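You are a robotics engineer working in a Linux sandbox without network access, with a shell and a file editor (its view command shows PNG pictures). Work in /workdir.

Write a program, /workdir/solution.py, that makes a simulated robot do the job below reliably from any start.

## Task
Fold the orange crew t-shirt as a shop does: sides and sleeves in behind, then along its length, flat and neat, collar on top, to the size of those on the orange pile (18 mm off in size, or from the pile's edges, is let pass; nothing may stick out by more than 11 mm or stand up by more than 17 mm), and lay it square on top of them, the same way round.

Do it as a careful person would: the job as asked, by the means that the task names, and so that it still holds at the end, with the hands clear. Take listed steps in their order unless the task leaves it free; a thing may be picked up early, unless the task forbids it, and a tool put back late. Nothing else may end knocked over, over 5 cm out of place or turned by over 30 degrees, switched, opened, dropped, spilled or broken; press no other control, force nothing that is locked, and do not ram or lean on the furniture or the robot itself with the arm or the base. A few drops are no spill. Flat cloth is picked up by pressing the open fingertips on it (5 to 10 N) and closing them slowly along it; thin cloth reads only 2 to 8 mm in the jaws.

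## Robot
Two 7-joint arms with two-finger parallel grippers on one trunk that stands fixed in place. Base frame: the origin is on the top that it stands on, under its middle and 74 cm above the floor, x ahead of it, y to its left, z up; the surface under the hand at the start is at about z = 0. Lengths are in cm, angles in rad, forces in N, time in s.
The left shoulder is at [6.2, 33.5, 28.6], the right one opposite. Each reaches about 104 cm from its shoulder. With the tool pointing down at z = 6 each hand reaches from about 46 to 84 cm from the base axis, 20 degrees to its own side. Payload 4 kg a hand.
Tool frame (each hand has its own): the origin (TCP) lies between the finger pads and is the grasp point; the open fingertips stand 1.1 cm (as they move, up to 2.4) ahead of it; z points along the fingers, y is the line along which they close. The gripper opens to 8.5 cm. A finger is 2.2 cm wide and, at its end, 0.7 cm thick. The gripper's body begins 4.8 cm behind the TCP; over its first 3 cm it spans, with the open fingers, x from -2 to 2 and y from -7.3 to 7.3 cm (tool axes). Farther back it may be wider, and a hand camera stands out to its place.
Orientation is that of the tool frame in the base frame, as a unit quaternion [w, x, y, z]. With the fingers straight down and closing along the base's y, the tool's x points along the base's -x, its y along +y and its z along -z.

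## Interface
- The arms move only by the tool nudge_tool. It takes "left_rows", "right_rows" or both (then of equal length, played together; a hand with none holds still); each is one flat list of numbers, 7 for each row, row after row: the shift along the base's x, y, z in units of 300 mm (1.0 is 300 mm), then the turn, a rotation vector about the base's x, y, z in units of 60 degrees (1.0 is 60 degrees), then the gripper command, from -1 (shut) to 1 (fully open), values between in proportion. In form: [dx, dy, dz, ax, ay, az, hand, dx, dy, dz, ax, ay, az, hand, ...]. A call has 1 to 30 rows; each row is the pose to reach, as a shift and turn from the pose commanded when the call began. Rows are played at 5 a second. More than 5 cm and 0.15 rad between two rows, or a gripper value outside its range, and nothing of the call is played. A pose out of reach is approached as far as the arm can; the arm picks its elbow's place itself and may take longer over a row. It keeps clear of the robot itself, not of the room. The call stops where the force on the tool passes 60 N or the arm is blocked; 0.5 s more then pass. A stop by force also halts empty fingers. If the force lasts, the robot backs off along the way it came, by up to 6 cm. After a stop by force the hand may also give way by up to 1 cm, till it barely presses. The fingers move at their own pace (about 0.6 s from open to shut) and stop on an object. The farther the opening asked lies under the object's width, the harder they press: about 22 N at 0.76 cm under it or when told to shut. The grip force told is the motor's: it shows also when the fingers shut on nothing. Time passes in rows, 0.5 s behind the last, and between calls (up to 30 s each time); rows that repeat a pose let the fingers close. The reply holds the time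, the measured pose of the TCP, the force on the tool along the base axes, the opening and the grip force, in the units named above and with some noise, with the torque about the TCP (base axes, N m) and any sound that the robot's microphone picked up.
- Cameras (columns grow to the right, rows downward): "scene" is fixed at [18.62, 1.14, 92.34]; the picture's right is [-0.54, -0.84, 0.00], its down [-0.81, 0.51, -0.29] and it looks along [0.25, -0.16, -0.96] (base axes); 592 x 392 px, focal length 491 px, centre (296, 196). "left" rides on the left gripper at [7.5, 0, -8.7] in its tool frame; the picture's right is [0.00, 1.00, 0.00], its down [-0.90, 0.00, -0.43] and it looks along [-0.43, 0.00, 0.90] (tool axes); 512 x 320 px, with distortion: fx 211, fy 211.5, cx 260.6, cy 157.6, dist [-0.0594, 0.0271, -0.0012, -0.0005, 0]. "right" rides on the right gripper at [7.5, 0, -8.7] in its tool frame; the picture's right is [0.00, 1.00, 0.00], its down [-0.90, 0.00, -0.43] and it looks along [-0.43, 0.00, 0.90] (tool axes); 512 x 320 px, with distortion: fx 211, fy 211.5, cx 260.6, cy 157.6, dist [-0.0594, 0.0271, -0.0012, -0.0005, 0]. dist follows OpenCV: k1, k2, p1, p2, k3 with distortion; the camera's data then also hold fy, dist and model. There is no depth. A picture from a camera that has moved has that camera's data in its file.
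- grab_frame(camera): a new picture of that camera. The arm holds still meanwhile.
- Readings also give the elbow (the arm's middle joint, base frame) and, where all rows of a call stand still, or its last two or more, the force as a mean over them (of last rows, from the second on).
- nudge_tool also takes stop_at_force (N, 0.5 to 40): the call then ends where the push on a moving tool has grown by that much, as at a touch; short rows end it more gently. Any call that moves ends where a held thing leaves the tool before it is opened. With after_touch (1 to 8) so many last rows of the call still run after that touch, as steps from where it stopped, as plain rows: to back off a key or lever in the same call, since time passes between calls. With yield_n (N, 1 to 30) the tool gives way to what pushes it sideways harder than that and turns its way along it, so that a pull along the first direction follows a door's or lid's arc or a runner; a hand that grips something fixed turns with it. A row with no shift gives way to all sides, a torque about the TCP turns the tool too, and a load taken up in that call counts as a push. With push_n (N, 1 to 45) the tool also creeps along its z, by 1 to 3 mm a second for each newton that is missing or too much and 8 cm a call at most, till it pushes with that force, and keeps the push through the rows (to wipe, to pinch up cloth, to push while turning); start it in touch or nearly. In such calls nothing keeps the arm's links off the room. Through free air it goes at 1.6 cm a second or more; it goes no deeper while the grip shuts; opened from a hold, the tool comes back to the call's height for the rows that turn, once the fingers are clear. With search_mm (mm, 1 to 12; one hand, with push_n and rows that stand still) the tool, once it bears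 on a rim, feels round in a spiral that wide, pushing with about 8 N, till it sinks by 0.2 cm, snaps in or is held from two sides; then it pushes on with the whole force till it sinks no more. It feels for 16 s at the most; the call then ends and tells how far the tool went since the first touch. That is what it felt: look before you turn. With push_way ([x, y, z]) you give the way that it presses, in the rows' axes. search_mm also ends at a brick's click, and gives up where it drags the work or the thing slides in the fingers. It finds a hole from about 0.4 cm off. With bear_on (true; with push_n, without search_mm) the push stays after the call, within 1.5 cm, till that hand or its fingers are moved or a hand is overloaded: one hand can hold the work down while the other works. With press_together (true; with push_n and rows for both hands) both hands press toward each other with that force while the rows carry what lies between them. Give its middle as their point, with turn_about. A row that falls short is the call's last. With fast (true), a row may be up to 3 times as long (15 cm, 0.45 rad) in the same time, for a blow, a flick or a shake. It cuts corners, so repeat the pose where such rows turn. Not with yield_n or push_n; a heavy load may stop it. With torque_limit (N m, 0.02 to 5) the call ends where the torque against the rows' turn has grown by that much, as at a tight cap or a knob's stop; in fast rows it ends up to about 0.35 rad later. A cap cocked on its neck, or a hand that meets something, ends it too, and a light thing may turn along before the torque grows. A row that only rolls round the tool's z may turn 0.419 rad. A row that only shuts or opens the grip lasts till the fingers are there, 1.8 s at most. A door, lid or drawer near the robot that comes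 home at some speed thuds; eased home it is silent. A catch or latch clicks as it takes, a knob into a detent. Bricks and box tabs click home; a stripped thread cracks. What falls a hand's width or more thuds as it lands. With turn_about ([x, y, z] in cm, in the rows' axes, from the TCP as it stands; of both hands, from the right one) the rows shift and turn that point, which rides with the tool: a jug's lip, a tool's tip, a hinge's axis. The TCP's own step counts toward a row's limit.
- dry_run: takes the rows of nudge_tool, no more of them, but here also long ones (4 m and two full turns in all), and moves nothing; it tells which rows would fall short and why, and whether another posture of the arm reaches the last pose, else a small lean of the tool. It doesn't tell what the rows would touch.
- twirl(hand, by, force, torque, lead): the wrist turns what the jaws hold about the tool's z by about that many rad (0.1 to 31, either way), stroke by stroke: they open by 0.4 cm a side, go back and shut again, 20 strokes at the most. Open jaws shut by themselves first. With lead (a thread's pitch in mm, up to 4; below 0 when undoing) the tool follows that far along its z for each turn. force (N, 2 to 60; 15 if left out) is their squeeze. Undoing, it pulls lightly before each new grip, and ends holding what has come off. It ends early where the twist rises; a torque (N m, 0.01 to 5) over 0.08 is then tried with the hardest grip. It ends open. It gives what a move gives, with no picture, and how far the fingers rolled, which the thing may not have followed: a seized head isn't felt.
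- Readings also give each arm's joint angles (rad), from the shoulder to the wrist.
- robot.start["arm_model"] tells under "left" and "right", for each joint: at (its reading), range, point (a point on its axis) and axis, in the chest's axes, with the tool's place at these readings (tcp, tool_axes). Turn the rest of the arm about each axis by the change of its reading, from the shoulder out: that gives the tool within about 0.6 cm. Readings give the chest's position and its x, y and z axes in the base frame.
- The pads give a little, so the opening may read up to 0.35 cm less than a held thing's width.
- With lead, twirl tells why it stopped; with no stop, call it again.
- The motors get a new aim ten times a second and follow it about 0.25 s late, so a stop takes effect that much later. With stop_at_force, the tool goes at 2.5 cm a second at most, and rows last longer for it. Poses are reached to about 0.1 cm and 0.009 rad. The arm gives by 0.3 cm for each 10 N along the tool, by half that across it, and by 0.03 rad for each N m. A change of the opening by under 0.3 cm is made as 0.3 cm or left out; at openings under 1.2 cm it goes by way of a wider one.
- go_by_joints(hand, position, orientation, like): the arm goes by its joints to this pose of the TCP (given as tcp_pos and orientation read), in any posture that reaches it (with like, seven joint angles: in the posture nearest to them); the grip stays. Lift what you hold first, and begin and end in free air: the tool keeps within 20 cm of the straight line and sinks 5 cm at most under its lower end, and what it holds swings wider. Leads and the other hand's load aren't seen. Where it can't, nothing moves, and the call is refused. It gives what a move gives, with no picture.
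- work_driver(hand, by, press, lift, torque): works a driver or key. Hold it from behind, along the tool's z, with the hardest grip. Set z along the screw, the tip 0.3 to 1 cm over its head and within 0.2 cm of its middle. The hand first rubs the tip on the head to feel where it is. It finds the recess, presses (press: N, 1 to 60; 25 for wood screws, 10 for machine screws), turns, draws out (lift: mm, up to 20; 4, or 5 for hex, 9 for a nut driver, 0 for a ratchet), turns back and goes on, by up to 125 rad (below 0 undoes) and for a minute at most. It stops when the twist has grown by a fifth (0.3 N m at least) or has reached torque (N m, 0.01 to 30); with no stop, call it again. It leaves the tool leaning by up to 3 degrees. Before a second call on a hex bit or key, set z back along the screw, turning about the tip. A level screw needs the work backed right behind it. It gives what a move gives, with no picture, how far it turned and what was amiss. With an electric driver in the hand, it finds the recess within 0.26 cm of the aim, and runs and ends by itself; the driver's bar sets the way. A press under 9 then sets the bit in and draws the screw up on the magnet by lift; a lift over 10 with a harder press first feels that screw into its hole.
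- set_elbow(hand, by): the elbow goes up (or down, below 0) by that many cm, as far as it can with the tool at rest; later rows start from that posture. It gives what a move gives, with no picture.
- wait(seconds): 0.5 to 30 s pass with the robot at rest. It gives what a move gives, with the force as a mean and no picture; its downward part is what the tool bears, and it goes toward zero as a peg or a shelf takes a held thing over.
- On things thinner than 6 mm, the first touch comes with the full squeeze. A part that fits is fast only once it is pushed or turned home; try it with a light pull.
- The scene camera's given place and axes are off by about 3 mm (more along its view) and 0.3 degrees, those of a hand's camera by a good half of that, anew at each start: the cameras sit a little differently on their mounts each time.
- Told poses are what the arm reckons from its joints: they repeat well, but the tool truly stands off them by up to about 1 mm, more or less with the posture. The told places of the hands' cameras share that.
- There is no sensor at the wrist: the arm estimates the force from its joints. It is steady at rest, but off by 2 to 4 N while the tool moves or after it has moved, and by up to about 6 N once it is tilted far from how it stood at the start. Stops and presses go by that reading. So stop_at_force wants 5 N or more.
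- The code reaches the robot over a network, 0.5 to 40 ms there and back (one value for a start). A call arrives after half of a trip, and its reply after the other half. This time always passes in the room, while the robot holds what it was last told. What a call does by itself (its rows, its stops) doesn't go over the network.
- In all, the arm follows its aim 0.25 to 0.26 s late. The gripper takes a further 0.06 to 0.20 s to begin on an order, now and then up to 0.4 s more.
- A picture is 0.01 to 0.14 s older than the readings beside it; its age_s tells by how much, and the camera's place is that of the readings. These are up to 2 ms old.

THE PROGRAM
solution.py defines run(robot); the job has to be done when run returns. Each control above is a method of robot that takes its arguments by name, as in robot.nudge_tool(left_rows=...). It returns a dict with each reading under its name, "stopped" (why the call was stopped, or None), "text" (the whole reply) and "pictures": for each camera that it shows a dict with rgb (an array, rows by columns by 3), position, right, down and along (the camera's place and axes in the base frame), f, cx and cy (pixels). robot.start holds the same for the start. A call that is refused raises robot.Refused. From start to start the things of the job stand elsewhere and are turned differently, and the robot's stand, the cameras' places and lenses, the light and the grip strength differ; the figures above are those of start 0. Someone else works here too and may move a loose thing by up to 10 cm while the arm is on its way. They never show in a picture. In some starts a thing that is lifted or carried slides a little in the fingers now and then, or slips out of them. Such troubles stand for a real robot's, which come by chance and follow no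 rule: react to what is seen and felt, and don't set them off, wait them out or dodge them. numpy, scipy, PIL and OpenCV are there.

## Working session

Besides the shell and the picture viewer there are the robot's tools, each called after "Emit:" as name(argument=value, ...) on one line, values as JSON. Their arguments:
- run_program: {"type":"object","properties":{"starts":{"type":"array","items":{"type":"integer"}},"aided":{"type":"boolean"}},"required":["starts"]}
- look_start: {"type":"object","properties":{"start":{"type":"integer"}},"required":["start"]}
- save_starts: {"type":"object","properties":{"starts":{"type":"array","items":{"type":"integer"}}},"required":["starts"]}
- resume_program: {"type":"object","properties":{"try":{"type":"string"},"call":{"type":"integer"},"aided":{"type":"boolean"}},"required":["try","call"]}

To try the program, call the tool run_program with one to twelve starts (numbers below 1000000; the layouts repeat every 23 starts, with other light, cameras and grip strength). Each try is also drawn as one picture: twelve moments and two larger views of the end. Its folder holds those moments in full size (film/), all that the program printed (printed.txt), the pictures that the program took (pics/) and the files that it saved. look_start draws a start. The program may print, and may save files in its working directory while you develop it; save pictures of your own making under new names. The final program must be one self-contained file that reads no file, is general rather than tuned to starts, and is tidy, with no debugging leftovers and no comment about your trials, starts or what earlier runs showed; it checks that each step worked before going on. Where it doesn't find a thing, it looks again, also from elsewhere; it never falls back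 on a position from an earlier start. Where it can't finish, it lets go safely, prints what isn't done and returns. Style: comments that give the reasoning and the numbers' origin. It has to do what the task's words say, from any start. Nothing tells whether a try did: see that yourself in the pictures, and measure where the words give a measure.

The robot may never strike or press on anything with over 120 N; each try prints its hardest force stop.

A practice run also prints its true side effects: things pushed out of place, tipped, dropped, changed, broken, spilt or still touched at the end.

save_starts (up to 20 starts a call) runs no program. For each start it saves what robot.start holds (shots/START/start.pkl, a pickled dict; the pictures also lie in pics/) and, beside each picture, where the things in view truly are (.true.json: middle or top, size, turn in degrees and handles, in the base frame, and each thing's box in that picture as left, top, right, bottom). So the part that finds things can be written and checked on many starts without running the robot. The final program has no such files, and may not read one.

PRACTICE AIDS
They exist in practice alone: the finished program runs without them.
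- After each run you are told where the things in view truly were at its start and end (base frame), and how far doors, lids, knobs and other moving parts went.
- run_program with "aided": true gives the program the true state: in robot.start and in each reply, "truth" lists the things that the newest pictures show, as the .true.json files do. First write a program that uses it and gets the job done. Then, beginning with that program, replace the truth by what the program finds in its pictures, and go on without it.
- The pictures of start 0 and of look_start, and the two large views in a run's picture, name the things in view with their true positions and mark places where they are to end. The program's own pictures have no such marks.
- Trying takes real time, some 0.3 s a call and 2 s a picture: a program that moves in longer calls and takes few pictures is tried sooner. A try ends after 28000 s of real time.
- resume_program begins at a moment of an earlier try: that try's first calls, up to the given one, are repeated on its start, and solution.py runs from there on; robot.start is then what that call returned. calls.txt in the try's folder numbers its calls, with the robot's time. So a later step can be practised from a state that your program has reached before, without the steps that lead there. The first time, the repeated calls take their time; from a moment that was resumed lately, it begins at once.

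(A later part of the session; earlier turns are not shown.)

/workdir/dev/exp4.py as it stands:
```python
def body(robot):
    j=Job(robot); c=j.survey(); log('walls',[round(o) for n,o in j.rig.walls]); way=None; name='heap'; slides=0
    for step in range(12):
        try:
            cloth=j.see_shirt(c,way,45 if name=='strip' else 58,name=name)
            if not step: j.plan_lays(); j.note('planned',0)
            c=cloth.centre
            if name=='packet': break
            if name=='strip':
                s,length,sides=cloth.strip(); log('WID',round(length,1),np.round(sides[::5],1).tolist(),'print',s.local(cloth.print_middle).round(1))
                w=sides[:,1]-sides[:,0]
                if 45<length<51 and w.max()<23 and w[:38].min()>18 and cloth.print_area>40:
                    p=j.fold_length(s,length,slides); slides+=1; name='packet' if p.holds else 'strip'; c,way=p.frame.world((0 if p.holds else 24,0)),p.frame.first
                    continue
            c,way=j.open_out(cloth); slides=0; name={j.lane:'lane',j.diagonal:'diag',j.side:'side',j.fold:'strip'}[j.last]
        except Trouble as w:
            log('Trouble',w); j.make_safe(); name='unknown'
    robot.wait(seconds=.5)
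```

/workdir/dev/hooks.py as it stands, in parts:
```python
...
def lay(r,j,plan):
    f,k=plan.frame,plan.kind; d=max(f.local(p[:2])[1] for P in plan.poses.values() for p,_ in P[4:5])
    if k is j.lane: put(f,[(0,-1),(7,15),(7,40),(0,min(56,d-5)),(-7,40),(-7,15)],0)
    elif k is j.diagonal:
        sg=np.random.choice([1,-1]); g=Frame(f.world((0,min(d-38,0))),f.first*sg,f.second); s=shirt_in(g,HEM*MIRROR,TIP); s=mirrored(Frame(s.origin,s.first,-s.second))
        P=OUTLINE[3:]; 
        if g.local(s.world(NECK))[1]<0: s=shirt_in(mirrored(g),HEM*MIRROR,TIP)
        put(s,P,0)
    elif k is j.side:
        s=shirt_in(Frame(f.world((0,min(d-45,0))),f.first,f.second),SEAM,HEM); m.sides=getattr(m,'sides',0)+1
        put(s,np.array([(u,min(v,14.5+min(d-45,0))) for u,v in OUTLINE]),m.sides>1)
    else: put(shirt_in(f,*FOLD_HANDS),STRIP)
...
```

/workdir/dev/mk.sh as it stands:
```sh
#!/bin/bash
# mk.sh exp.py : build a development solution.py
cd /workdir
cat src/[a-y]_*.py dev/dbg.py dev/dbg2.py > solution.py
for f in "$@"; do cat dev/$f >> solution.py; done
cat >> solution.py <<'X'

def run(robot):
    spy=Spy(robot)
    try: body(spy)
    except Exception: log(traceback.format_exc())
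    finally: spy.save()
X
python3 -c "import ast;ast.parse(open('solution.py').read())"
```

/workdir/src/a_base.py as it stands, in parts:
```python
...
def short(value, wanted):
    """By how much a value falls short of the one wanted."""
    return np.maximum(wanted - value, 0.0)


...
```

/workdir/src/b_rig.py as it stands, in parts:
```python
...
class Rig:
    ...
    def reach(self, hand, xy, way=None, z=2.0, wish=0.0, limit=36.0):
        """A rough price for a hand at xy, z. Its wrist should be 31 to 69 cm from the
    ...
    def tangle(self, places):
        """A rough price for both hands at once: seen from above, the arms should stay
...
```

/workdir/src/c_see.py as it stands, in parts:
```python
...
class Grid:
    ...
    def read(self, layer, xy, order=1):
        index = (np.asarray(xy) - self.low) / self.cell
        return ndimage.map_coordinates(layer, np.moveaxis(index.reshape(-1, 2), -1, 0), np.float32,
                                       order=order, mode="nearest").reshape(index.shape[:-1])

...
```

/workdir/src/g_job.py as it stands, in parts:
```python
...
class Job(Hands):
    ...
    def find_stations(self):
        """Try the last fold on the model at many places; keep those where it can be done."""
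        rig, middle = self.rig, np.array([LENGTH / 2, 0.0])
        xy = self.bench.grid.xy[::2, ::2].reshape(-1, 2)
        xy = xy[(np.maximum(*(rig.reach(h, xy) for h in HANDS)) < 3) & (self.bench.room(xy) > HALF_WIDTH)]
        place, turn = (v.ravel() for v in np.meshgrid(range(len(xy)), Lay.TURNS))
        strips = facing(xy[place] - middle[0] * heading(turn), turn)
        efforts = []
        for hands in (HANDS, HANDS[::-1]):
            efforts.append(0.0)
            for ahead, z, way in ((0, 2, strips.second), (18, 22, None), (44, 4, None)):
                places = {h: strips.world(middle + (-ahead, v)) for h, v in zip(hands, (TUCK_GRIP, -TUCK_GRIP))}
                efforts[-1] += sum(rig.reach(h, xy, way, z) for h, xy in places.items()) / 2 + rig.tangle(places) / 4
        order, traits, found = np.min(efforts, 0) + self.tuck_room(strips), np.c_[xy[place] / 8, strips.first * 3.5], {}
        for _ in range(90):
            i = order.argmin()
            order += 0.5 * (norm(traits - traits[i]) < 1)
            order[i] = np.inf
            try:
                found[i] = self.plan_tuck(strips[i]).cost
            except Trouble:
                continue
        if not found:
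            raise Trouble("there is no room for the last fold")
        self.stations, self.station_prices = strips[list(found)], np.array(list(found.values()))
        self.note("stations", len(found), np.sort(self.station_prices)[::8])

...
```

```bash
cd /workdir && export OMP_NUM_THREADS=1 && python3 - <<'X'
import re
p='src/g_job.py'; s=open(p).read()
s=s.replace("""                efforts[-1] += sum(rig.reach(h, xy, way, z) for h, xy in places.items()) / 2 + rig.tangle(places) / 4
""","""                # So close together, the hands have room only well ahead of the columns.
                efforts[-1] += rig.tangle(places) / 4 + sum(
                    rig.reach(h, spot, way, z) + (short(spot[:, 0], 30.0) / 10) ** 2 for h, spot in places.items()) / 2
""")
s=s.replace("for _ in range(90):\n            i = order.argmin()","for _ in range(120):\n            i = order.argmin()")
open(p,'w').write(s)
X
dev/mk.sh exp4.py; time timeout 550 python3 dev/sim.py 9,3 'NOTE,SEE,Trouble,WID'
```

```text
== 9 93s
NOTE pile [51.9, 40.8] -70.98 [23.9, 21.7] 4.2 1.1088935 cpu 2
SEE heap area 279 print 0 unseen 0.0 centre [36.4 14.2]
NOTE stations 17 [2.7, 5.9, 9.5] cpu 41
NOTE planned 0 cpu 47
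NOTE flanks [9, 9] cpu 47
NOTE length 22.68 cpu 47
NOTE lay ('left',) [24.0, -12.0] -10 -100 64.0 0.07 0.05 0.03 cpu 48
SEE lane area 584 print 0 unseen 0.0 centre [28.7 15.1]
NOTE flanks [9, 9] cpu 48
NOTE length 54.99 cpu 48
NOTE lay ('left',) [24.0, -12.0] -10 -100 64.0 0.19 0.09 0.03 cpu 49
SEE lane area 584 print 0 unseen 0.0 centre [28.7 15.1]
NOTE flanks [9, 9] cpu 50
NOTE length 54.99 cpu 50
NOTE lay ('left', 'right') [40.0, 32.0] 100 10 25.0 1.69 1.51 1.43 cpu 52
SEE diag area 840 print 0 unseen 0.0 centre [38.3 26.7]
NOTE flanks [9, 9] cpu 53
NOTE lay ('right', 'left') [24.0, 34.0] -80 -170 39.0 3.33 2.71 1.34 cpu 58
NOTE lay ('right', 'left') [26.0, 32.0] -80 -170 32.0 2.87 2.65 1.45 cpu 60
NOTE length 46.96 cpu 60
SEE side area 954 print 0 unseen 0.0 centre [37.4 30.9]
NOTE flanks [9, 9] cpu 61
NOTE lay ('right', 'left') [20.0, 28.0] -80 -170 32.0 2.53 2.06 1.04 cpu 64
NOTE lay ('right', 'left') [20.0, 28.0] -80 -170 32.0 2.27 2.23 1.04 cpu 66
NOTE lay ('right', 'left') [44.0, 4.0] -140 -50 26.0 2.7 2.62 2.45 cpu 68
NOTE length 52.53 cpu 68
SEE side area 862 print 0 unseen 0.0 centre [32.4 26.2]
NOTE flanks [1.1, 9.0, 9.0] cpu 69
NOTE lay ('right', 'left') [20.0, 28.0] -80 -170 32.0 2.35 2.01 1.04 cpu 71
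NOTE length 47.03 cpu 71
SEE side area 862 print 0 unseen 0.0 centre [32.4 26.2]
NOTE flanks [1.1, 9.0, 9.0] cpu 72
NOTE lay ('right', 'left') [20.0, 28.0] -80 -170 32.0 2.35 2.01 1.04 cpu 73
NOTE length 47.03 cpu 73
SEE side area 862 print 0 unseen 0.0 centre [32.4 26.2]
NOTE flanks [1.1, 9.0, 9.0] cpu 74
NOTE lay ('right', 'left') [20.0, 28.0] -80 -170 32.0 2.35 2.01 1.04 cpu 77
NOTE length 47.03 cpu 77
SEE side area 862 print 0 unseen 0.0 centre [32.4 26.2]
NOTE flanks [1.1, 9.0, 9.0] cpu 78
NOTE length 47.03 cpu 78
NOTE lay ('left',) [24.0, -12.0] -10 -100 64.0 0.26 0.11 0.03 cpu 78
SEE lane area 584 print 0 unseen 0.0 centre [28.7 15.1]
NOTE flanks [9, 9] cpu 79
NOTE length 54.99 cpu 79
NOTE lay ('left',) [24.0, -12.0] -10 -100 64.0 0.19 0.09 0.03 cpu 79
SEE lane area 584 print 0 unseen 0.0 centre [28.7 15.1]
NOTE flanks [9, 9] cpu 80
NOTE length 54.99 cpu 80
NOTE lay ('left', 'right') [40.0, 32.0] 100 10 25.0 1.69 1.51 1.43 cpu 82
SEE diag area 840 print 0 unseen 0.0 centre [38.3 26.7]
NOTE flanks [9, 9] cpu 84
NOTE lay ('right', 'left') [24.0, 34.0] -80 -170 39.0 3.33 2.71 1.34 cpu 88
NOTE lay ('right', 'left') [26.0, 32.0] -80 -170 32.0 2.87 2.65 1.45 cpu 90
NOTE length 46.96 cpu 90
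== 3 64s
NOTE pile [31.2, 30.0] 5.01 [23.8, 21.6] 4.2 1.0766823 cpu 2
SEE heap area 279 print 0 unseen 0.0 centre [27.4 -7.7]
NOTE stations 24 [0.8, 1.7, 2.2] cpu 38
NOTE planned 0 cpu 45
NOTE flanks [9, 9] cpu 45
NOTE length 22.8 cpu 45
NOTE lay ('right',) [42.0, -46.0] 20 -70 64.0 0.24 0.21 0.14 cpu 45
SEE lane area 588 print 0 unseen 0.0 centre [ 32.6 -20.2]
NOTE flanks [9, 9] cpu 46
NOTE length 55.18 cpu 46
NOTE lay ('left', 'right') [46.0, -14.0] 90 0 25.0 1.1 1.06 1.02 cpu 47
SEE diag area 780 print 0 unseen 0.0 centre [ 41.4 -16. ]
NOTE flanks [9, 9] cpu 48
NOTE lay ('right', 'left') [46.0, -28.0] -90 0 32.0 2.13 2.08 2.05 cpu 48
NOTE lay ('right', 'left') [46.0, -28.0] -90 0 32.0 2.13 2.08 2.05 cpu 48
NOTE length 40.53 cpu 48
SEE side area 943 print 0 unseen 0.0 centre [ 34.4 -32. ]
NOTE flanks [0.7, 9.0, 9.0] cpu 50
NOTE lay ('right', 'left') [46.0, -28.0] -90 0 32.0 2.13 2.08 2.05 cpu 50
NOTE length 46.87 cpu 50
SEE side area 884 print 0 unseen 0.0 centre [ 33.9 -31.5]
NOTE flanks [0.7, 9.0, 9.0] cpu 51
NOTE lay ('right', 'left') [46.0, -28.0] -90 0 32.0 2.13 2.09 2.05 cpu 51
NOTE length 46.88 cpu 51
SEE side area 884 print 0 unseen 0.0 centre [ 33.9 -31.5]
NOTE flanks [0.7, 9.0, 9.0] cpu 53
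NOTE lay ('right', 'left') [46.0, -28.0] -90 0 32.0 2.13 2.09 2.05 cpu 53
NOTE length 46.88 cpu 53
SEE side area 884 print 0 unseen 0.0 centre [ 33.9 -31.5]
NOTE flanks [0.7, 9.0, 9.0] cpu 54
NOTE lay ('right', 'left') [46.0, -28.0] -90 0 32.0 2.13 2.09 2.05 cpu 54
NOTE length 46.88 cpu 54
SEE side area 884 print 0 unseen 0.0 centre [ 33.9 -31.5]
NOTE flanks [0.7, 9.0, 9.0] cpu 56
NOTE length 46.88 cpu 56
NOTE lay ('right',) [42.0, -46.0] 20 -70 64.0 0.24 0.21 0.14 cpu 56
SEE lane area 588 print 0 unseen 0.0 centre [ 32.6 -20.2]
NOTE flanks [9, 9] cpu 57
NOTE length 55.18 cpu 57
NOTE lay ('left', 'right') [46.0, -14.0] 90 0 25.0 1.1 1.06 1.02 cpu 57
SEE diag area 780 print 0 unseen 0.0 centre [ 41.4 -16. ]
NOTE flanks [9, 9] cpu 58
NOTE lay ('right', 'left') [46.0, -28.0] -90 0 32.0 2.13 2.08 2.05 cpu 59
NOTE lay ('right', 'left') [46.0, -28.0] -90 0 32.0 2.13 2.08 2.05 cpu 59
NOTE length 40.53 cpu 59
SEE side area 884 print 0 unseen 0.0 centre [ 33.9 -31.5]
NOTE flanks [0.7, 9.0, 9.0] cpu 60
NOTE lay ('right', 'left') [46.0, -28.0] -90 0 32.0 2.13 2.09 2.05 cpu 60
NOTE length 46.88 cpu 60
SEE side area 884 print 0 unseen 0.0 centre [ 33.9 -31.5]
NOTE flanks [0.7, 9.0, 9.0] cpu 61
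NOTE lay ('right', 'left') [46.0, -28.0] -90 0 32.0 2.13 2.09 2.05 cpu 62
NOTE length 46.88 cpu 62
real	1m33.788s
user	2m32.034s
sys	0m1.457s
```

```bash
cd /workdir && export OMP_NUM_THREADS=1 && sed -i 's/min(v,14.5+min(d-45,0))/min(v,14.5+max(min(d-45,0),-6))/' dev/hooks.py && time timeout 570 python3 dev/sim.py 9,3,6,4,8,21,14,13 'NOTE lay,NOTE st,NOTE tuck,NOTE slide,NOTE ready,Trouble,WID,SEE pack' | cut -c1-150
```

```text
== 9 79s
NOTE stations 17 [2.7, 5.9, 9.5] cpu 41
NOTE lay ('left',) [24.0, -12.0] -10 -100 64.0 0.07 0.05 0.03 cpu 47
NOTE lay ('left',) [24.0, -12.0] -10 -100 64.0 0.19 0.09 0.03 cpu 48
NOTE lay ('left', 'right') [40.0, 32.0] 100 10 25.0 1.69 1.51 1.43 cpu 51
NOTE lay ('right', 'left') [24.0, 34.0] -80 -170 39.0 3.33 2.71 1.34 cpu 56
NOTE lay ('right', 'left') [26.0, 32.0] -80 -170 32.0 2.87 2.65 1.45 cpu 59
NOTE lay ('right', 'left') [20.0, 28.0] -80 -170 32.0 2.53 2.06 1.04 cpu 63
NOTE lay ('right', 'left') [20.0, 28.0] -80 -170 32.0 2.27 2.23 1.04 cpu 65
NOTE lay ('right', 'left') [44.0, 4.0] -140 -50 26.0 2.7 2.62 2.45 cpu 67
NOTE lay ('right', 'left') [44.0, 4.0] -140 -50 26.0 2.65 2.61 2.45 cpu 68
NOTE lay ('right', 'left') [44.0, 4.0] -140 -50 26.0 2.97 2.7 2.45 cpu 68
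NOTE lay ('right', 'left') [26.0, 32.0] -80 -170 32.0 2.33 2.08 1.45 cpu 71
NOTE ready [0.1, 0.6, 44.7] cpu 72
NOTE lay ('right', 'left') [20.0, 30.0] -80 -170 -1 4.33 3.56 2.63 cpu 74
WID 47.8 [[-10.4, 10.3], [-10.3, 10.2], [-10.4, 10.3], [-10.3, 10.3], [-10.4, 10.3], [-10.2, 10.3], [-10.3, 10.3], [-10.3, 10.4], [-10.5, 10.4]] print
NOTE stay None 2.75 cpu 76
NOTE slide ('right', 'left') [3.0, -14.0] -0.11 3.19 2.75 cpu 76
WID 47.7 [[-10.3, 10.4], [-10.3, 10.4], [-10.4, 10.3], [-10.4, 10.4], [-10.4, 10.4], [-10.3, 10.3], [-10.4, 10.3], [-10.4, 10.4], [-10.4, 10.3]] print
NOTE stay 2.8 2.75 cpu 77
NOTE tuck ['right', 'left'] [27.9, 39.4] -80 2.8 cpu 77
SEE packet area 512 print 76 unseen 0.0 centre [26.7 46. ]
== 3 54s
NOTE stations 24 [0.8, 1.7, 2.2] cpu 38
NOTE lay ('right',) [42.0, -46.0] 20 -70 64.0 0.24 0.21 0.14 cpu 45
NOTE lay ('left', 'right') [46.0, -14.0] 90 0 25.0 1.1 1.06 1.02 cpu 46
NOTE lay ('right', 'left') [46.0, -28.0] -90 0 32.0 2.13 2.08 2.05 cpu 47
NOTE lay ('right', 'left') [46.0, -28.0] -90 0 32.0 2.13 2.08 2.05 cpu 48
NOTE lay ('right', 'left') [46.0, -28.0] -90 0 32.0 2.12 2.08 2.05 cpu 49
NOTE ready [0.1, 0.1, 44.5] cpu 50
NOTE lay ('right', 'left') [26.0, -30.0] -90 180 -6 1.5 1.43 1.2 cpu 50
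WID 47.8 [[-10.2, 10.2], [-10.2, 10.2], [-10.2, 10.2], [-10.2, 10.2], [-10.2, 10.2], [-10.2, 10.2], [-10.2, 10.2], [-10.2, 10.2], [-10.2, 10.2]] print
NOTE stay 1.7 0.82 cpu 52
NOTE tuck ['right', 'left'] [34.8, -7.8] -90 1.7 cpu 52
SEE packet area 519 print 73 unseen 0.0 centre [34.8 -1.1]
== 6 66s
NOTE stations 10 [1.7, 3.7] cpu 84
NOTE lay ('right',) [40.0, -54.0] 20 -70 64.0 0.18 0.16 0.12 cpu 90
NOTE lay ('right',) [40.0, -54.0] 20 -70 64.0 0.19 0.16 0.12 cpu 92
NOTE lay ('left', 'right') [18.0, -36.0] 90 180 32.0 1.01 0.72 0.65 cpu 93
NOTE lay ('right', 'left') [26.0, -24.0] -60 -150 26.0 4.02 3.7 3.33 cpu 95
NOTE lay ('right', 'left') [44.0, -22.0] -90 0 26.0 6.14 5.77 4.92 cpu 97
NOTE lay ('right', 'left') [26.0, -24.0] -60 -150 26.0 3.85 3.6 3.33 cpu 98
NOTE lay ('right', 'left') [26.0, -24.0] -60 -150 26.0 4.13 3.76 3.33 cpu 100
NOTE lay ('right', 'left') [46.0, -28.0] -90 0 32.0 4.4 4.35 4.32 cpu 101
NOTE lay ('right', 'left') [26.0, -24.0] -60 -150 26.0 4.13 3.76 3.33 cpu 103
NOTE lay ('right', 'left') [46.0, -28.0] -90 0 32.0 4.4 4.35 4.32 cpu 103
NOTE lay ('right', 'left') [26.0, -24.0] -60 -150 26.0 4.13 3.76 3.33 cpu 106
NOTE lay ('right', 'left') [46.0, -28.0] -90 0 32.0 4.4 4.35 4.32 cpu 106
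NOTE lay ('left',) [22.0, -54.0] -10 -100 64.0 0.99 0.66 0.13 cpu 108
NOTE lay ('left', 'right') [16.0, -42.0] 80 170 32.0 1.16 1.03 0.91 cpu 110
NOTE lay ('right', 'left') [26.0, -24.0] -60 -150 26.0 3.95 3.61 3.33 cpu 114
NOTE lay ('right', 'left') [26.0, -24.0] -60 -150 26.0 4.13 3.76 3.33 cpu 116
NOTE lay ('right', 'left') [46.0, -28.0] -90 0 32.0 4.4 4.35 4.32 cpu 117
== 4 70s
NOTE stations 26 [3.0, 4.5, 5.6, 8.0] cpu 112
NOTE lay ('left',) [26.0, -20.0] 0 -90 64.0 0.35 0.33 0.32 cpu 118
NOTE lay ('left', 'right') [48.0, 0.0] 50 -40 25.0 2.64 1.81 1.34 cpu 122
NOTE lay ('right', 'left') [46.0, -4.0] -130 -40 32.0 2.33 2.01 1.83 cpu 124
NOTE lay ('right', 'left') [46.0, -4.0] -130 -40 32.0 2.3 2.0 1.83 cpu 124
NOTE lay ('left',) [26.0, -20.0] 0 -90 64.0 1.79 0.8 0.32 cpu 126
NOTE lay ('left', 'right') [48.0, 0.0] 50 -40 25.0 2.64 1.81 1.34 cpu 130
NOTE lay ('right', 'left') [46.0, -4.0] -130 -40 32.0 2.33 2.01 1.83 cpu 132
NOTE lay ('right', 'left') [46.0, -4.0] -130 -40 32.0 2.3 2.0 1.83 cpu 132
NOTE lay ('left',) [26.0, -20.0] 0 -90 64.0 1.79 0.8 0.32 cpu 135
NOTE lay ('left', 'right') [48.0, 0.0] 50 -40 25.0 2.64 1.81 1.34 cpu 138
NOTE lay ('right',) [66.0, 22.0] 130 40 64.0 0.44 0.41 0.25 cpu 140
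NOTE lay ('right', 'left') [48.0, 0.0] -130 -40 25.0 1.77 1.51 1.38 cpu 141
NOTE lay ('right', 'left') [46.0, -4.0] -130 -40 32.0 2.33 2.01 1.83 cpu 143
NOTE lay ('right', 'left') [46.0, -4.0] -130 -40 32.0 2.3 2.0 1.83 cpu 143
NOTE lay ('left',) [26.0, -20.0] 0 -90 64.0 1.79 0.8 0.32 cpu 145
== 8 122s
NOTE stations 15 [2.1, 2.9] cpu 164
NOTE lay ('left',) [28.0, -24.0] 0 -90 64.0 0.2 0.18 0.16 cpu 170
NOTE lay ('left', 'right') [16.0, 42.0] 110 -160 25.0 2.57 2.27 2.07 cpu 171
NOTE lay ('right', 'left') [18.0, 42.0] -80 -170 26.0 3.86 3.08 2.64 cpu 177
NOTE lay ('right', 'left') [12.0, 44.0] -60 -150 32.0 4.54 2.96 2.06 cpu 180
NOTE lay ('right', 'left') [12.0, 44.0] -60 -150 32.0 7.64 6.84 2.06 cpu 185
NOTE lay ('right', 'left') [12.0, 44.0] -60 -150 32.0 3.64 2.84 2.06 cpu 190
NOTE lay ('right', 'left') [18.0, 42.0] -80 -170 26.0 6.09 4.81 2.64 cpu 193
NOTE lay ('right', 'left') [12.0, 44.0] -60 -150 32.0 3.64 2.84 2.06 cpu 197
NOTE lay ('right', 'left') [18.0, 42.0] -80 -170 26.0 6.09 4.81 2.64 cpu 200
NOTE lay ('right', 'left') [12.0, 44.0] -60 -150 32.0 3.64 2.84 2.06 cpu 205
NOTE lay ('right', 'left') [18.0, 42.0] -80 -170 26.0 6.09 4.81 2.64 cpu 208
NOTE lay ('left',) [28.0, -32.0] 0 -90 64.0 1.16 0.49 0.15 cpu 212
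NOTE lay ('left', 'right') [16.0, 42.0] 110 -160 25.0 2.53 2.26 2.07 cpu 214
NOTE lay ('right', 'left') [18.0, 42.0] -80 -170 26.0 3.86 3.08 2.64 cpu 219
NOTE lay ('right', 'left') [12.0, 44.0] -60 -150 32.0 4.54 2.96 2.06 cpu 223
NOTE lay ('right', 'left') [12.0, 44.0] -60 -150 32.0 7.69 6.84 2.06 cpu 227
NOTE lay ('right', 'left') [12.0, 44.0] -60 -150 32.0 7.71 6.83 2.06 cpu 230
NOTE lay ('right', 'left') [12.0, 44.0] -60 -150 32.0 3.64 2.84 2.06 cpu 234
NOTE lay ('right', 'left') [18.0, 42.0] -80 -170 26.0 6.09 4.81 2.64 cpu 237
== 21 71s
NOTE stations 17 [4.9, 8.3, 11.4] cpu 176
NOTE lay ('left',) [24.0, -22.0] 0 -90 64.0 0.34 0.32 0.31 cpu 182
NOTE lay ('left', 'right') [24.0, 12.0] 90 180 40.0 4.22 3.01 1.43 cpu 186
NOTE lay ('right', 'left') [26.0, 28.0] -110 160 47.0 2.74 2.28 1.8 cpu 189
NOTE lay ('right', 'left') [30.0, 26.0] -110 160 39.0 3.6 2.58 2.07 cpu 193
NOTE lay ('right', 'left') [56.0, 6.0] -140 -50 32.0 2.83 2.8 1.99 cpu 196
NOTE lay ('left', 'right') [26.0, 28.0] 70 160 47.0 3.96 3.08 2.27 cpu 198
NOTE lay ('left', 'right') [26.0, 28.0] 70 160 47.0 4.3 3.19 2.27 cpu 201
NOTE lay ('left',) [32.0, -12.0] 10 -80 64.0 0.53 0.43 0.41 cpu 202
NOTE lay ('left',) [24.0, -22.0] 0 -90 64.0 0.78 0.46 0.31 cpu 204
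NOTE lay ('left', 'right') [24.0, 12.0] 90 180 40.0 4.22 3.01 1.43 cpu 208
NOTE lay ('right',) [68.0, 22.0] 130 40 64.0 0.8 0.65 0.42 cpu 210
NOTE lay ('right', 'left') [48.0, 0.0] -130 -40 25.0 2.6 2.4 2.27 cpu 212
NOTE lay ('left',) [38.0, -6.0] 20 -70 64.0 0.56 0.5 0.49 cpu 213
NOTE lay ('left', 'right') [48.0, 0.0] 50 -40 25.0 2.73 2.5 2.23 cpu 215
== 14 68s
NOTE stations 95 [0.3, 0.4, 0.4, 0.5, 0.6, 0.8, 0.8, 0.9, 1.0, 1.1, 1.4, 1.7] cpu 266
NOTE lay ('left',) [36.0, -28.0] 0 -90 64.0 0.04 0.02 0.01 cpu 275
NOTE lay ('left', 'right') [52.0, 2.0] 80 -10 32.0 0.45 0.4 0.36 cpu 276
NOTE lay ('left', 'right') [56.0, 0.0] 90 0 39.0 0.56 0.51 0.44 cpu 278
NOTE lay ('left', 'right') [56.0, 0.0] 90 0 39.0 0.88 0.61 0.44 cpu 279
NOTE ready [0.1, 0.1, 44.4] cpu 280
NOTE lay ('left', 'right') [36.0, 8.0] 90 180 -6 0.61 0.56 0.44 cpu 280
WID 47.8 [[-10.2, 10.2], [-10.2, 10.2], [-10.2, 10.2], [-10.2, 10.2], [-10.2, 10.2], [-10.2, 10.2], [-10.2, 10.2], [-10.2, 10.2], [-10.2, 10.2]] print
NOTE stay 0.55 0.32 cpu 282
NOTE tuck ['right', 'left'] [44.8, -14.2] 90 0.55 cpu 282
SEE packet area 515 print 76 unseen 0.0 centre [ 44.8 -20.8]
== 13 80s
NOTE stations 43 [1.2, 1.9, 2.5, 2.9, 3.4, 4.5] cpu 280
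NOTE lay ('left',) [26.0, -14.0] -10 -100 64.0 0.06 0.05 0.02 cpu 287
NOTE lay ('left',) [26.0, -14.0] -10 -100 64.0 0.09 0.06 0.02 cpu 288
NOTE lay ('left', 'right') [28.0, 32.0] 70 160 40.0 0.69 0.55 0.43 cpu 290
NOTE lay ('right', 'left') [24.0, 26.0] -110 160 39.0 1.16 1.01 0.53 cpu 292
NOTE lay ('right', 'left') [26.0, 26.0] -110 160 39.0 1.78 1.27 0.61 cpu 295
NOTE lay ('right', 'left') [26.0, 26.0] -110 160 39.0 1.65 1.13 0.61 cpu 298
NOTE lay ('right', 'left') [24.0, 26.0] -110 160 39.0 1.21 1.07 0.53 cpu 299
NOTE lay ('left', 'right') [52.0, 10.0] 50 -40 32.0 1.16 1.1 1.05 cpu 300
NOTE lay ('left', 'right') [24.0, 26.0] 70 160 39.0 1.1 0.93 0.54 cpu 302
NOTE lay ('right', 'left') [30.0, 26.0] -120 150 32.0 1.22 0.97 0.83 cpu 303
NOTE lay ('right', 'left') [52.0, 14.0] -120 -30 32.0 1.43 1.11 0.94 cpu 304
NOTE lay ('right', 'left') [48.0, 42.0] -70 20 32.0 2.15 1.8 1.24 cpu 307
NOTE lay ('right', 'left') [48.0, 44.0] -70 20 32.0 2.39 1.91 1.18 cpu 310
NOTE lay ('right', 'left') [26.0, 26.0] -110 160 39.0 1.12 0.97 0.61 cpu 312
NOTE ready [0.1, 0.1, 44.4] cpu 313
NOTE lay ('right', 'left') [30.0, 22.0] -120 150 -6 1.8 1.69 1.53 cpu 314
WID 47.7 [[-10.2, 10.2], [-10.3, 10.2], [-10.1, 10.2], [-10.2, 10.2], [-10.2, 10.2], [-10.2, 10.2], [-10.3, 10.3], [-10.3, 10.2], [-10.3, 10.3]] print
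NOTE stay None 1.21 cpu 315
NOTE slide ('right', 'left') [-14.7, -18.2] 0.09 1.53 1.21 cpu 315
WID 47.6 [[-10.3, 10.4], [-10.3, 10.3], [-10.3, 10.3], [-10.3, 10.3], [-10.3, 10.3], [-10.3, 10.3], [-10.3, 10.4], [-10.3, 10.2], [-10.2, 10.4]] print
NOTE stay 1.18 1.21 cpu 316
NOTE tuck ['right', 'left'] [33.8, 18.6] -120 1.18 cpu 316
SEE packet area 518 print 76 unseen 0.0 centre [37.2 24.3]
real	5m23.299s
user	9m56.436s
sys	0m3.784s
```

Emit:
run_program(starts=[483,484,485,486,487,489,491,492,494,496,501,504], aided=true)

```text
start 483: the program ran to its end; ended at 522 s after 256 calls; force stops 0; side effects: none; picture: runs/060_start483/film.png
truly, at the start (base frame, cm): orange crew t-shirt middle [42.4, -1.8, 3.0], its own corners (two of the hem, then the upper outer ends) [[50.2, -3.7, 0.2], [43.5, 1.1, 0.5], [43.5, 6.8, 0.1], [48.0, -10.6, 0.1]], the middle of its top edge [32.5, 0.6, 0.9], 18% lying open; folded orange t-shirt middle [31.6, 28.5, 3.1], turned 113.0 degrees; folded orange t-shirt middle [30.8, 27.5, 1.0], turned 111.0 degrees
truly, at the end (base frame, cm): orange crew t-shirt middle [33.9, -24.2, 0.9], its own corners (two of the hem, then the upper outer ends) [[37.7, -50.6, 1.4], [48.8, -43.0, 1.1], [48.8, -7.3, 1.3], [21.5, -17.9, 0.1]], the middle of its top edge [22.3, -5.0, 1.4], 51% lying open; folded orange t-shirt middle [30.8, 27.5, 1.0], turned 111.0 degrees; folded orange t-shirt middle [31.6, 28.5, 3.1], turned 113.0 degrees

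start 484: the program ran to its end; ended at 518 s after 265 calls; force stops 0; side effects: none; picture: runs/060_start484/film.png
truly, at the start (base frame, cm): orange crew t-shirt middle [33.5, -16.7, 3.0], its own corners (two of the hem, then the upper outer ends) [[41.5, -17.5, 0.2], [34.2, -13.6, 0.5], [33.4, -8.0, 0.1], [40.4, -24.6, 0.1]], the middle of its top edge [23.4, -15.8, 0.9], 18% lying open; folded orange t-shirt middle [31.4, 28.7, 3.1], turned 63.0 degrees; folded orange t-shirt middle [30.4, 28.3, 1.0], turned 60.0 degrees
truly, at the end (base frame, cm): orange crew t-shirt middle [48.2, -19.8, 1.7], its own corners (two of the hem, then the upper outer ends) [[41.4, -10.6, 0.2], [45.2, 1.6, 3.2], [41.8, -12.5, 0.1], [52.5, -40.7, 0.9]], the middle of its top edge [49.4, -34.6, 0.7], 31% lying open; folded orange t-shirt middle [31.4, 28.7, 3.1], turned 63.0 degrees; folded orange t-shirt middle [30.4, 28.3, 1.0], turned 60.0 degrees

start 485: the program ran to its end; ended at 494 s after 247 calls; force stops 0; side effects: none; picture: runs/060_start485/film.png
truly, at the start (base frame, cm): orange crew t-shirt middle [51.8, 32.3, 3.0], its own corners (two of the hem, then the upper outer ends) [[55.1, 25.0, 0.2], [54.7, 33.3, 0.5], [59.2, 36.8, 0.1], [48.4, 22.4, 0.1]], the middle of its top edge [47.4, 41.5, 0.9], 18% lying open
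truly, at the end (base frame, cm): orange crew t-shirt middle [54.2, 14.9, 0.8], its own corners (two of the hem, then the upper outer ends) [[36.7, 0.1, 0.4], [47.7, -9.2, 1.3], [67.6, 12.2, -3.7], [42.1, 38.6, 0.8]], the middle of its top edge [69.0, 29.1, 0.2], 60% lying open; folded orange t-shirt middle [68.1, 52.4, 3.1], turned 36.0 degrees; folded orange t-shirt middle [67.7, 53.4, 1.0], turned 33.0 degrees

start 486: the program ran to its end; ended at 498 s after 240 calls; force stops 0; side effects: none; picture: runs/060_start486/film.png
truly, at the start (base frame, cm): orange crew t-shirt middle [27.2, -7.8, 3.0], its own corners (two of the hem, then the upper outer ends) [[35.0, -9.6, 0.2], [28.2, -4.9, 0.5], [28.0, 0.8, 0.1], [33.0, -16.5, 0.1]], the middle of its top edge [17.2, -5.8, 0.9], 18% lying open; folded orange t-shirt middle [31.2, 30.0, 3.1], turned 95.0 degrees
truly, at the end (base frame, cm): orange crew t-shirt middle [45.3, -10.6, -0.3], its own corners (two of the hem, then the upper outer ends) [[48.4, -21.4, -9.8], [47.2, -34.3, 1.0], [37.7, -7.6, 0.1], [41.2, 0.0, 0.1]], the middle of its top edge [47.4, 11.0, 2.7], 29% lying open; folded orange t-shirt middle [31.2, 30.0, 3.1], turned 95.0 degrees; folded orange t-shirt middle [30.0, 29.1, 1.0], turned 93.0 degrees

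start 487: the program ran to its end; ended at 537 s after 250 calls; force stops 0; side effects: none; picture: runs/060_start487/film.png
truly, at the start (base frame, cm): orange crew t-shirt middle [19.6, -3.7, 3.0], its own corners (two of the hem, then the upper outer ends) [[24.4, -10.1, 0.2], [22.2, -2.1, 0.5], [25.8, 2.3, 0.1], [18.4, -14.1, 0.1]], the middle of its top edge [13.3, 4.3, 0.9], 18% lying open; folded orange t-shirt middle [46.7, 35.0, 3.1], turned 63.0 degrees; folded orange t-shirt middle [45.1, 34.7, 1.0], turned 61.0 degrees
truly, at the end (base frame, cm): orange crew t-shirt middle [40.6, -3.3, 1.0], its own corners (two of the hem, then the upper outer ends) [[49.9, 21.7, 0.3], [59.4, 10.7, 3.5], [32.1, -14.6, 0.8], [19.5, 0.3, 0.1]], the middle of its top edge [32.4, -23.2, -0.4], 52% lying open; folded orange t-shirt middle [46.7, 35.0, 3.1], turned 63.0 degrees; folded orange t-shirt middle [45.1, 34.7, 1.0], turned 61.0 degrees

start 489: the program ran to its end; ended at 513 s after 220 calls; force stops 0; side effects: none; picture: runs/060_start489/film.png
truly, at the start (base frame, cm): orange crew t-shirt middle [27.4, -27.3, 3.0], its own corners (two of the hem, then the upper outer ends) [[35.4, -26.3, 0.2], [27.4, -24.2, 0.5], [25.4, -18.9, 0.1], [35.8, -33.6, 0.1]], the middle of its top edge [17.3, -28.7, 0.9], 18% lying open; folded orange t-shirt middle [28.4, 20.9, 3.1], turned 94.0 degrees
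truly, at the end (base frame, cm): orange crew t-shirt middle [30.0, -13.3, 2.0], its own corners (two of the hem, then the upper outer ends) [[27.9, -30.8, 1.0], [28.1, -28.7, 0.4], [28.7, -29.2, 4.3], [35.5, 0.0, 0.1]], the middle of its top edge [37.9, -4.1, 0.2], 26% lying open; folded orange t-shirt middle [28.4, 20.9, 3.1], turned 94.0 degrees; folded orange t-shirt middle [27.3, 20.3, 1.0], turned 91.0 degrees

start 491: the program ran to its end; ended at 654 s after 284 calls; force stops 0; side effects: none; picture: runs/060_start491/film.png
truly, at the start (base frame, cm): orange crew t-shirt middle [17.5, 57.6, 3.0], its own corners (two of the hem, then the upper outer ends) [[25.4, 56.3, 0.2], [18.3, 60.6, 0.5], [17.9, 66.2, 0.1], [23.8, 49.2, 0.1]], the middle of its top edge [7.4, 59.1, 0.9], 18% lying open
truly, at the end (base frame, cm): orange crew t-shirt middle [17.1, 41.0, 1.6], its own corners (two of the hem, then the upper outer ends) [[21.4, 58.3, 0.3], [28.2, 26.8, 1.1], [26.1, 18.9, 0.1], [10.3, 66.3, 1.5]], the middle of its top edge [21.9, 44.0, 0.6], 34% lying open; folded orange t-shirt middle [15.3, 85.2, 3.1], turned 93.0 degrees; folded orange t-shirt middle [14.3, 84.5, 1.0], turned 91.0 degrees

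start 492: the program ran to its end; ended at 518 s after 255 calls; force stops 0; side effects: none; picture: runs/060_start492/film.png
truly, at the start (base frame, cm): orange crew t-shirt middle [35.7, 13.9, 3.0], its own corners (two of the hem, then the upper outer ends) [[38.8, 6.4, 0.2], [38.7, 14.7, 0.5], [43.3, 18.0, 0.1], [31.9, 4.1, 0.1]], the middle of its top edge [31.7, 23.2, 0.9], 18% lying open; folded orange t-shirt middle [51.9, 40.8, 3.1], turned 19.0 degrees; folded orange t-shirt middle [50.9, 41.2, 1.0], turned 16.0 degrees
truly, at the end (base frame, cm): orange crew t-shirt middle [28.7, 15.7, 1.3], its own corners (two of the hem, then the upper outer ends) [[19.6, 36.0, 0.2], [18.9, 30.8, 1.4], [28.8, 0.1, 2.4], [47.4, 19.2, 0.7]], the middle of its top edge [34.0, -2.7, 0.4], 46% lying open; folded orange t-shirt middle [51.9, 40.8, 3.1], turned 19.0 degrees; folded orange t-shirt middle [50.9, 41.2, 1.0], turned 16.0 degrees

start 494: the program ran to its end; ended at 507 s after 250 calls; force stops 0; side effects: none; picture: runs/060_start494/film.png
truly, at the start (base frame, cm): orange crew t-shirt middle [40.6, 15.5, 3.0], its own corners (two of the hem, then the upper outer ends) [[42.6, 7.7, 0.2], [43.7, 15.9, 0.5], [48.7, 18.6, 0.1], [35.5, 6.3, 0.1]], the middle of its top edge [38.0, 25.3, 0.9], 18% lying open; folded orange t-shirt middle [53.0, 46.0, 3.1], turned 62.0 degrees; folded orange t-shirt middle [51.4, 45.8, 1.0], turned 59.0 degrees
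truly, at the end (base frame, cm): orange crew t-shirt middle [31.6, 15.6, 1.9], its own corners (two of the hem, then the upper outer ends) [[28.2, -7.0, 3.3], [28.5, 0.4, 0.1], [39.4, 19.7, 0.1], [33.6, 16.9, 0.1]], the middle of its top edge [34.9, 36.3, 0.2], 29% lying open

start 496: the program ran to its end; ended at 514 s after 248 calls; force stops 0; side effects: none; picture: runs/060_start496/film.png
truly, at the start (base frame, cm): orange crew t-shirt middle [51.6, 23.3, 3.0], its own corners (two of the hem, then the upper outer ends) [[54.7, 15.9, 0.2], [54.5, 24.2, 0.5], [59.1, 27.6, 0.1], [47.9, 13.5, 0.1]], the middle of its top edge [47.4, 32.6, 0.9], 18% lying open; folded orange t-shirt middle [60.0, 53.3, 3.1], turned 38.0 degrees; folded orange t-shirt middle [59.6, 54.2, 1.0], turned 35.0 degrees
truly, at the end (base frame, cm): orange crew t-shirt middle [31.2, 26.8, 1.0], its own corners (two of the hem, then the upper outer ends) [[38.8, 54.0, 0.9], [48.4, 34.1, 0.2], [26.4, 8.8, 0.3], [44.1, 25.0, 0.1]], the middle of its top edge [25.1, 9.4, 2.8], 43% lying open; folded orange t-shirt middle [60.0, 53.3, 3.1], turned 38.0 degrees; folded orange t-shirt middle [59.6, 54.2, 1.0], turned 35.0 degrees

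start 501: the program ran to its end; ended at 495 s after 263 calls; force stops 0; side effects: none; picture: runs/060_start501/film.png
truly, at the start (base frame, cm): orange crew t-shirt middle [31.3, -23.5, 3.0], its own corners (two of the hem, then the upper outer ends) [[39.4, -24.0, 0.2], [31.9, -20.5, 0.5], [30.8, -14.9, 0.1], [38.5, -31.2, 0.1]], the middle of its top edge [21.2, -23.1, 0.9], 18% lying open; folded orange t-shirt middle [24.3, 13.8, 3.1], turned 91.0 degrees; folded orange t-shirt middle [23.4, 13.3, 1.0], turned 89.0 degrees
truly, at the end (base frame, cm): orange crew t-shirt middle [47.0, -22.5, 0.8], its own corners (two of the hem, then the upper outer ends) [[33.0, -40.0, 1.2], [30.1, -5.7, 0.2], [44.2, 0.7, 2.1], [52.2, -44.4, 0.8]], the middle of its top edge [54.7, -24.5, 0.6], 50% lying open; folded orange t-shirt middle [24.3, 13.8, 3.1], turned 91.0 degrees; folded orange t-shirt middle [23.4, 13.3, 1.0], turned 89.0 degrees

start 504: the program ran to its end; ended at 519 s after 251 calls; force stops 0; side effects: none; picture: runs/060_start504/film.png
truly, at the start (base frame, cm): orange crew t-shirt middle [27.4, -0.4, 3.0], its own corners (two of the hem, then the upper outer ends) [[29.8, -8.1, 0.2], [30.4, 0.2, 0.5], [35.3, 3.2, 0.1], [22.8, -9.8, 0.1]], the middle of its top edge [24.2, 9.3, 0.9], 18% lying open; folded orange t-shirt middle [43.6, 28.3, 3.1], turned 19.0 degrees; folded orange t-shirt middle [42.5, 28.6, 1.0], turned 16.0 degrees
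truly, at the end (base frame, cm): orange crew t-shirt middle [31.4, 23.5, 2.0], its own corners (two of the hem, then the upper outer ends) [[54.1, 10.1, 1.0], [49.1, 42.6, 3.4], [19.1, 45.8, 0.7], [31.2, -0.9, 2.5]], the middle of its top edge [24.4, 23.8, 0.2], 62% lying open; folded orange t-shirt middle [43.6, 28.3, 3.1], turned 19.0 degrees; folded orange t-shirt middle [42.6, 28.7, 1.0], turned 16.0 degrees
```

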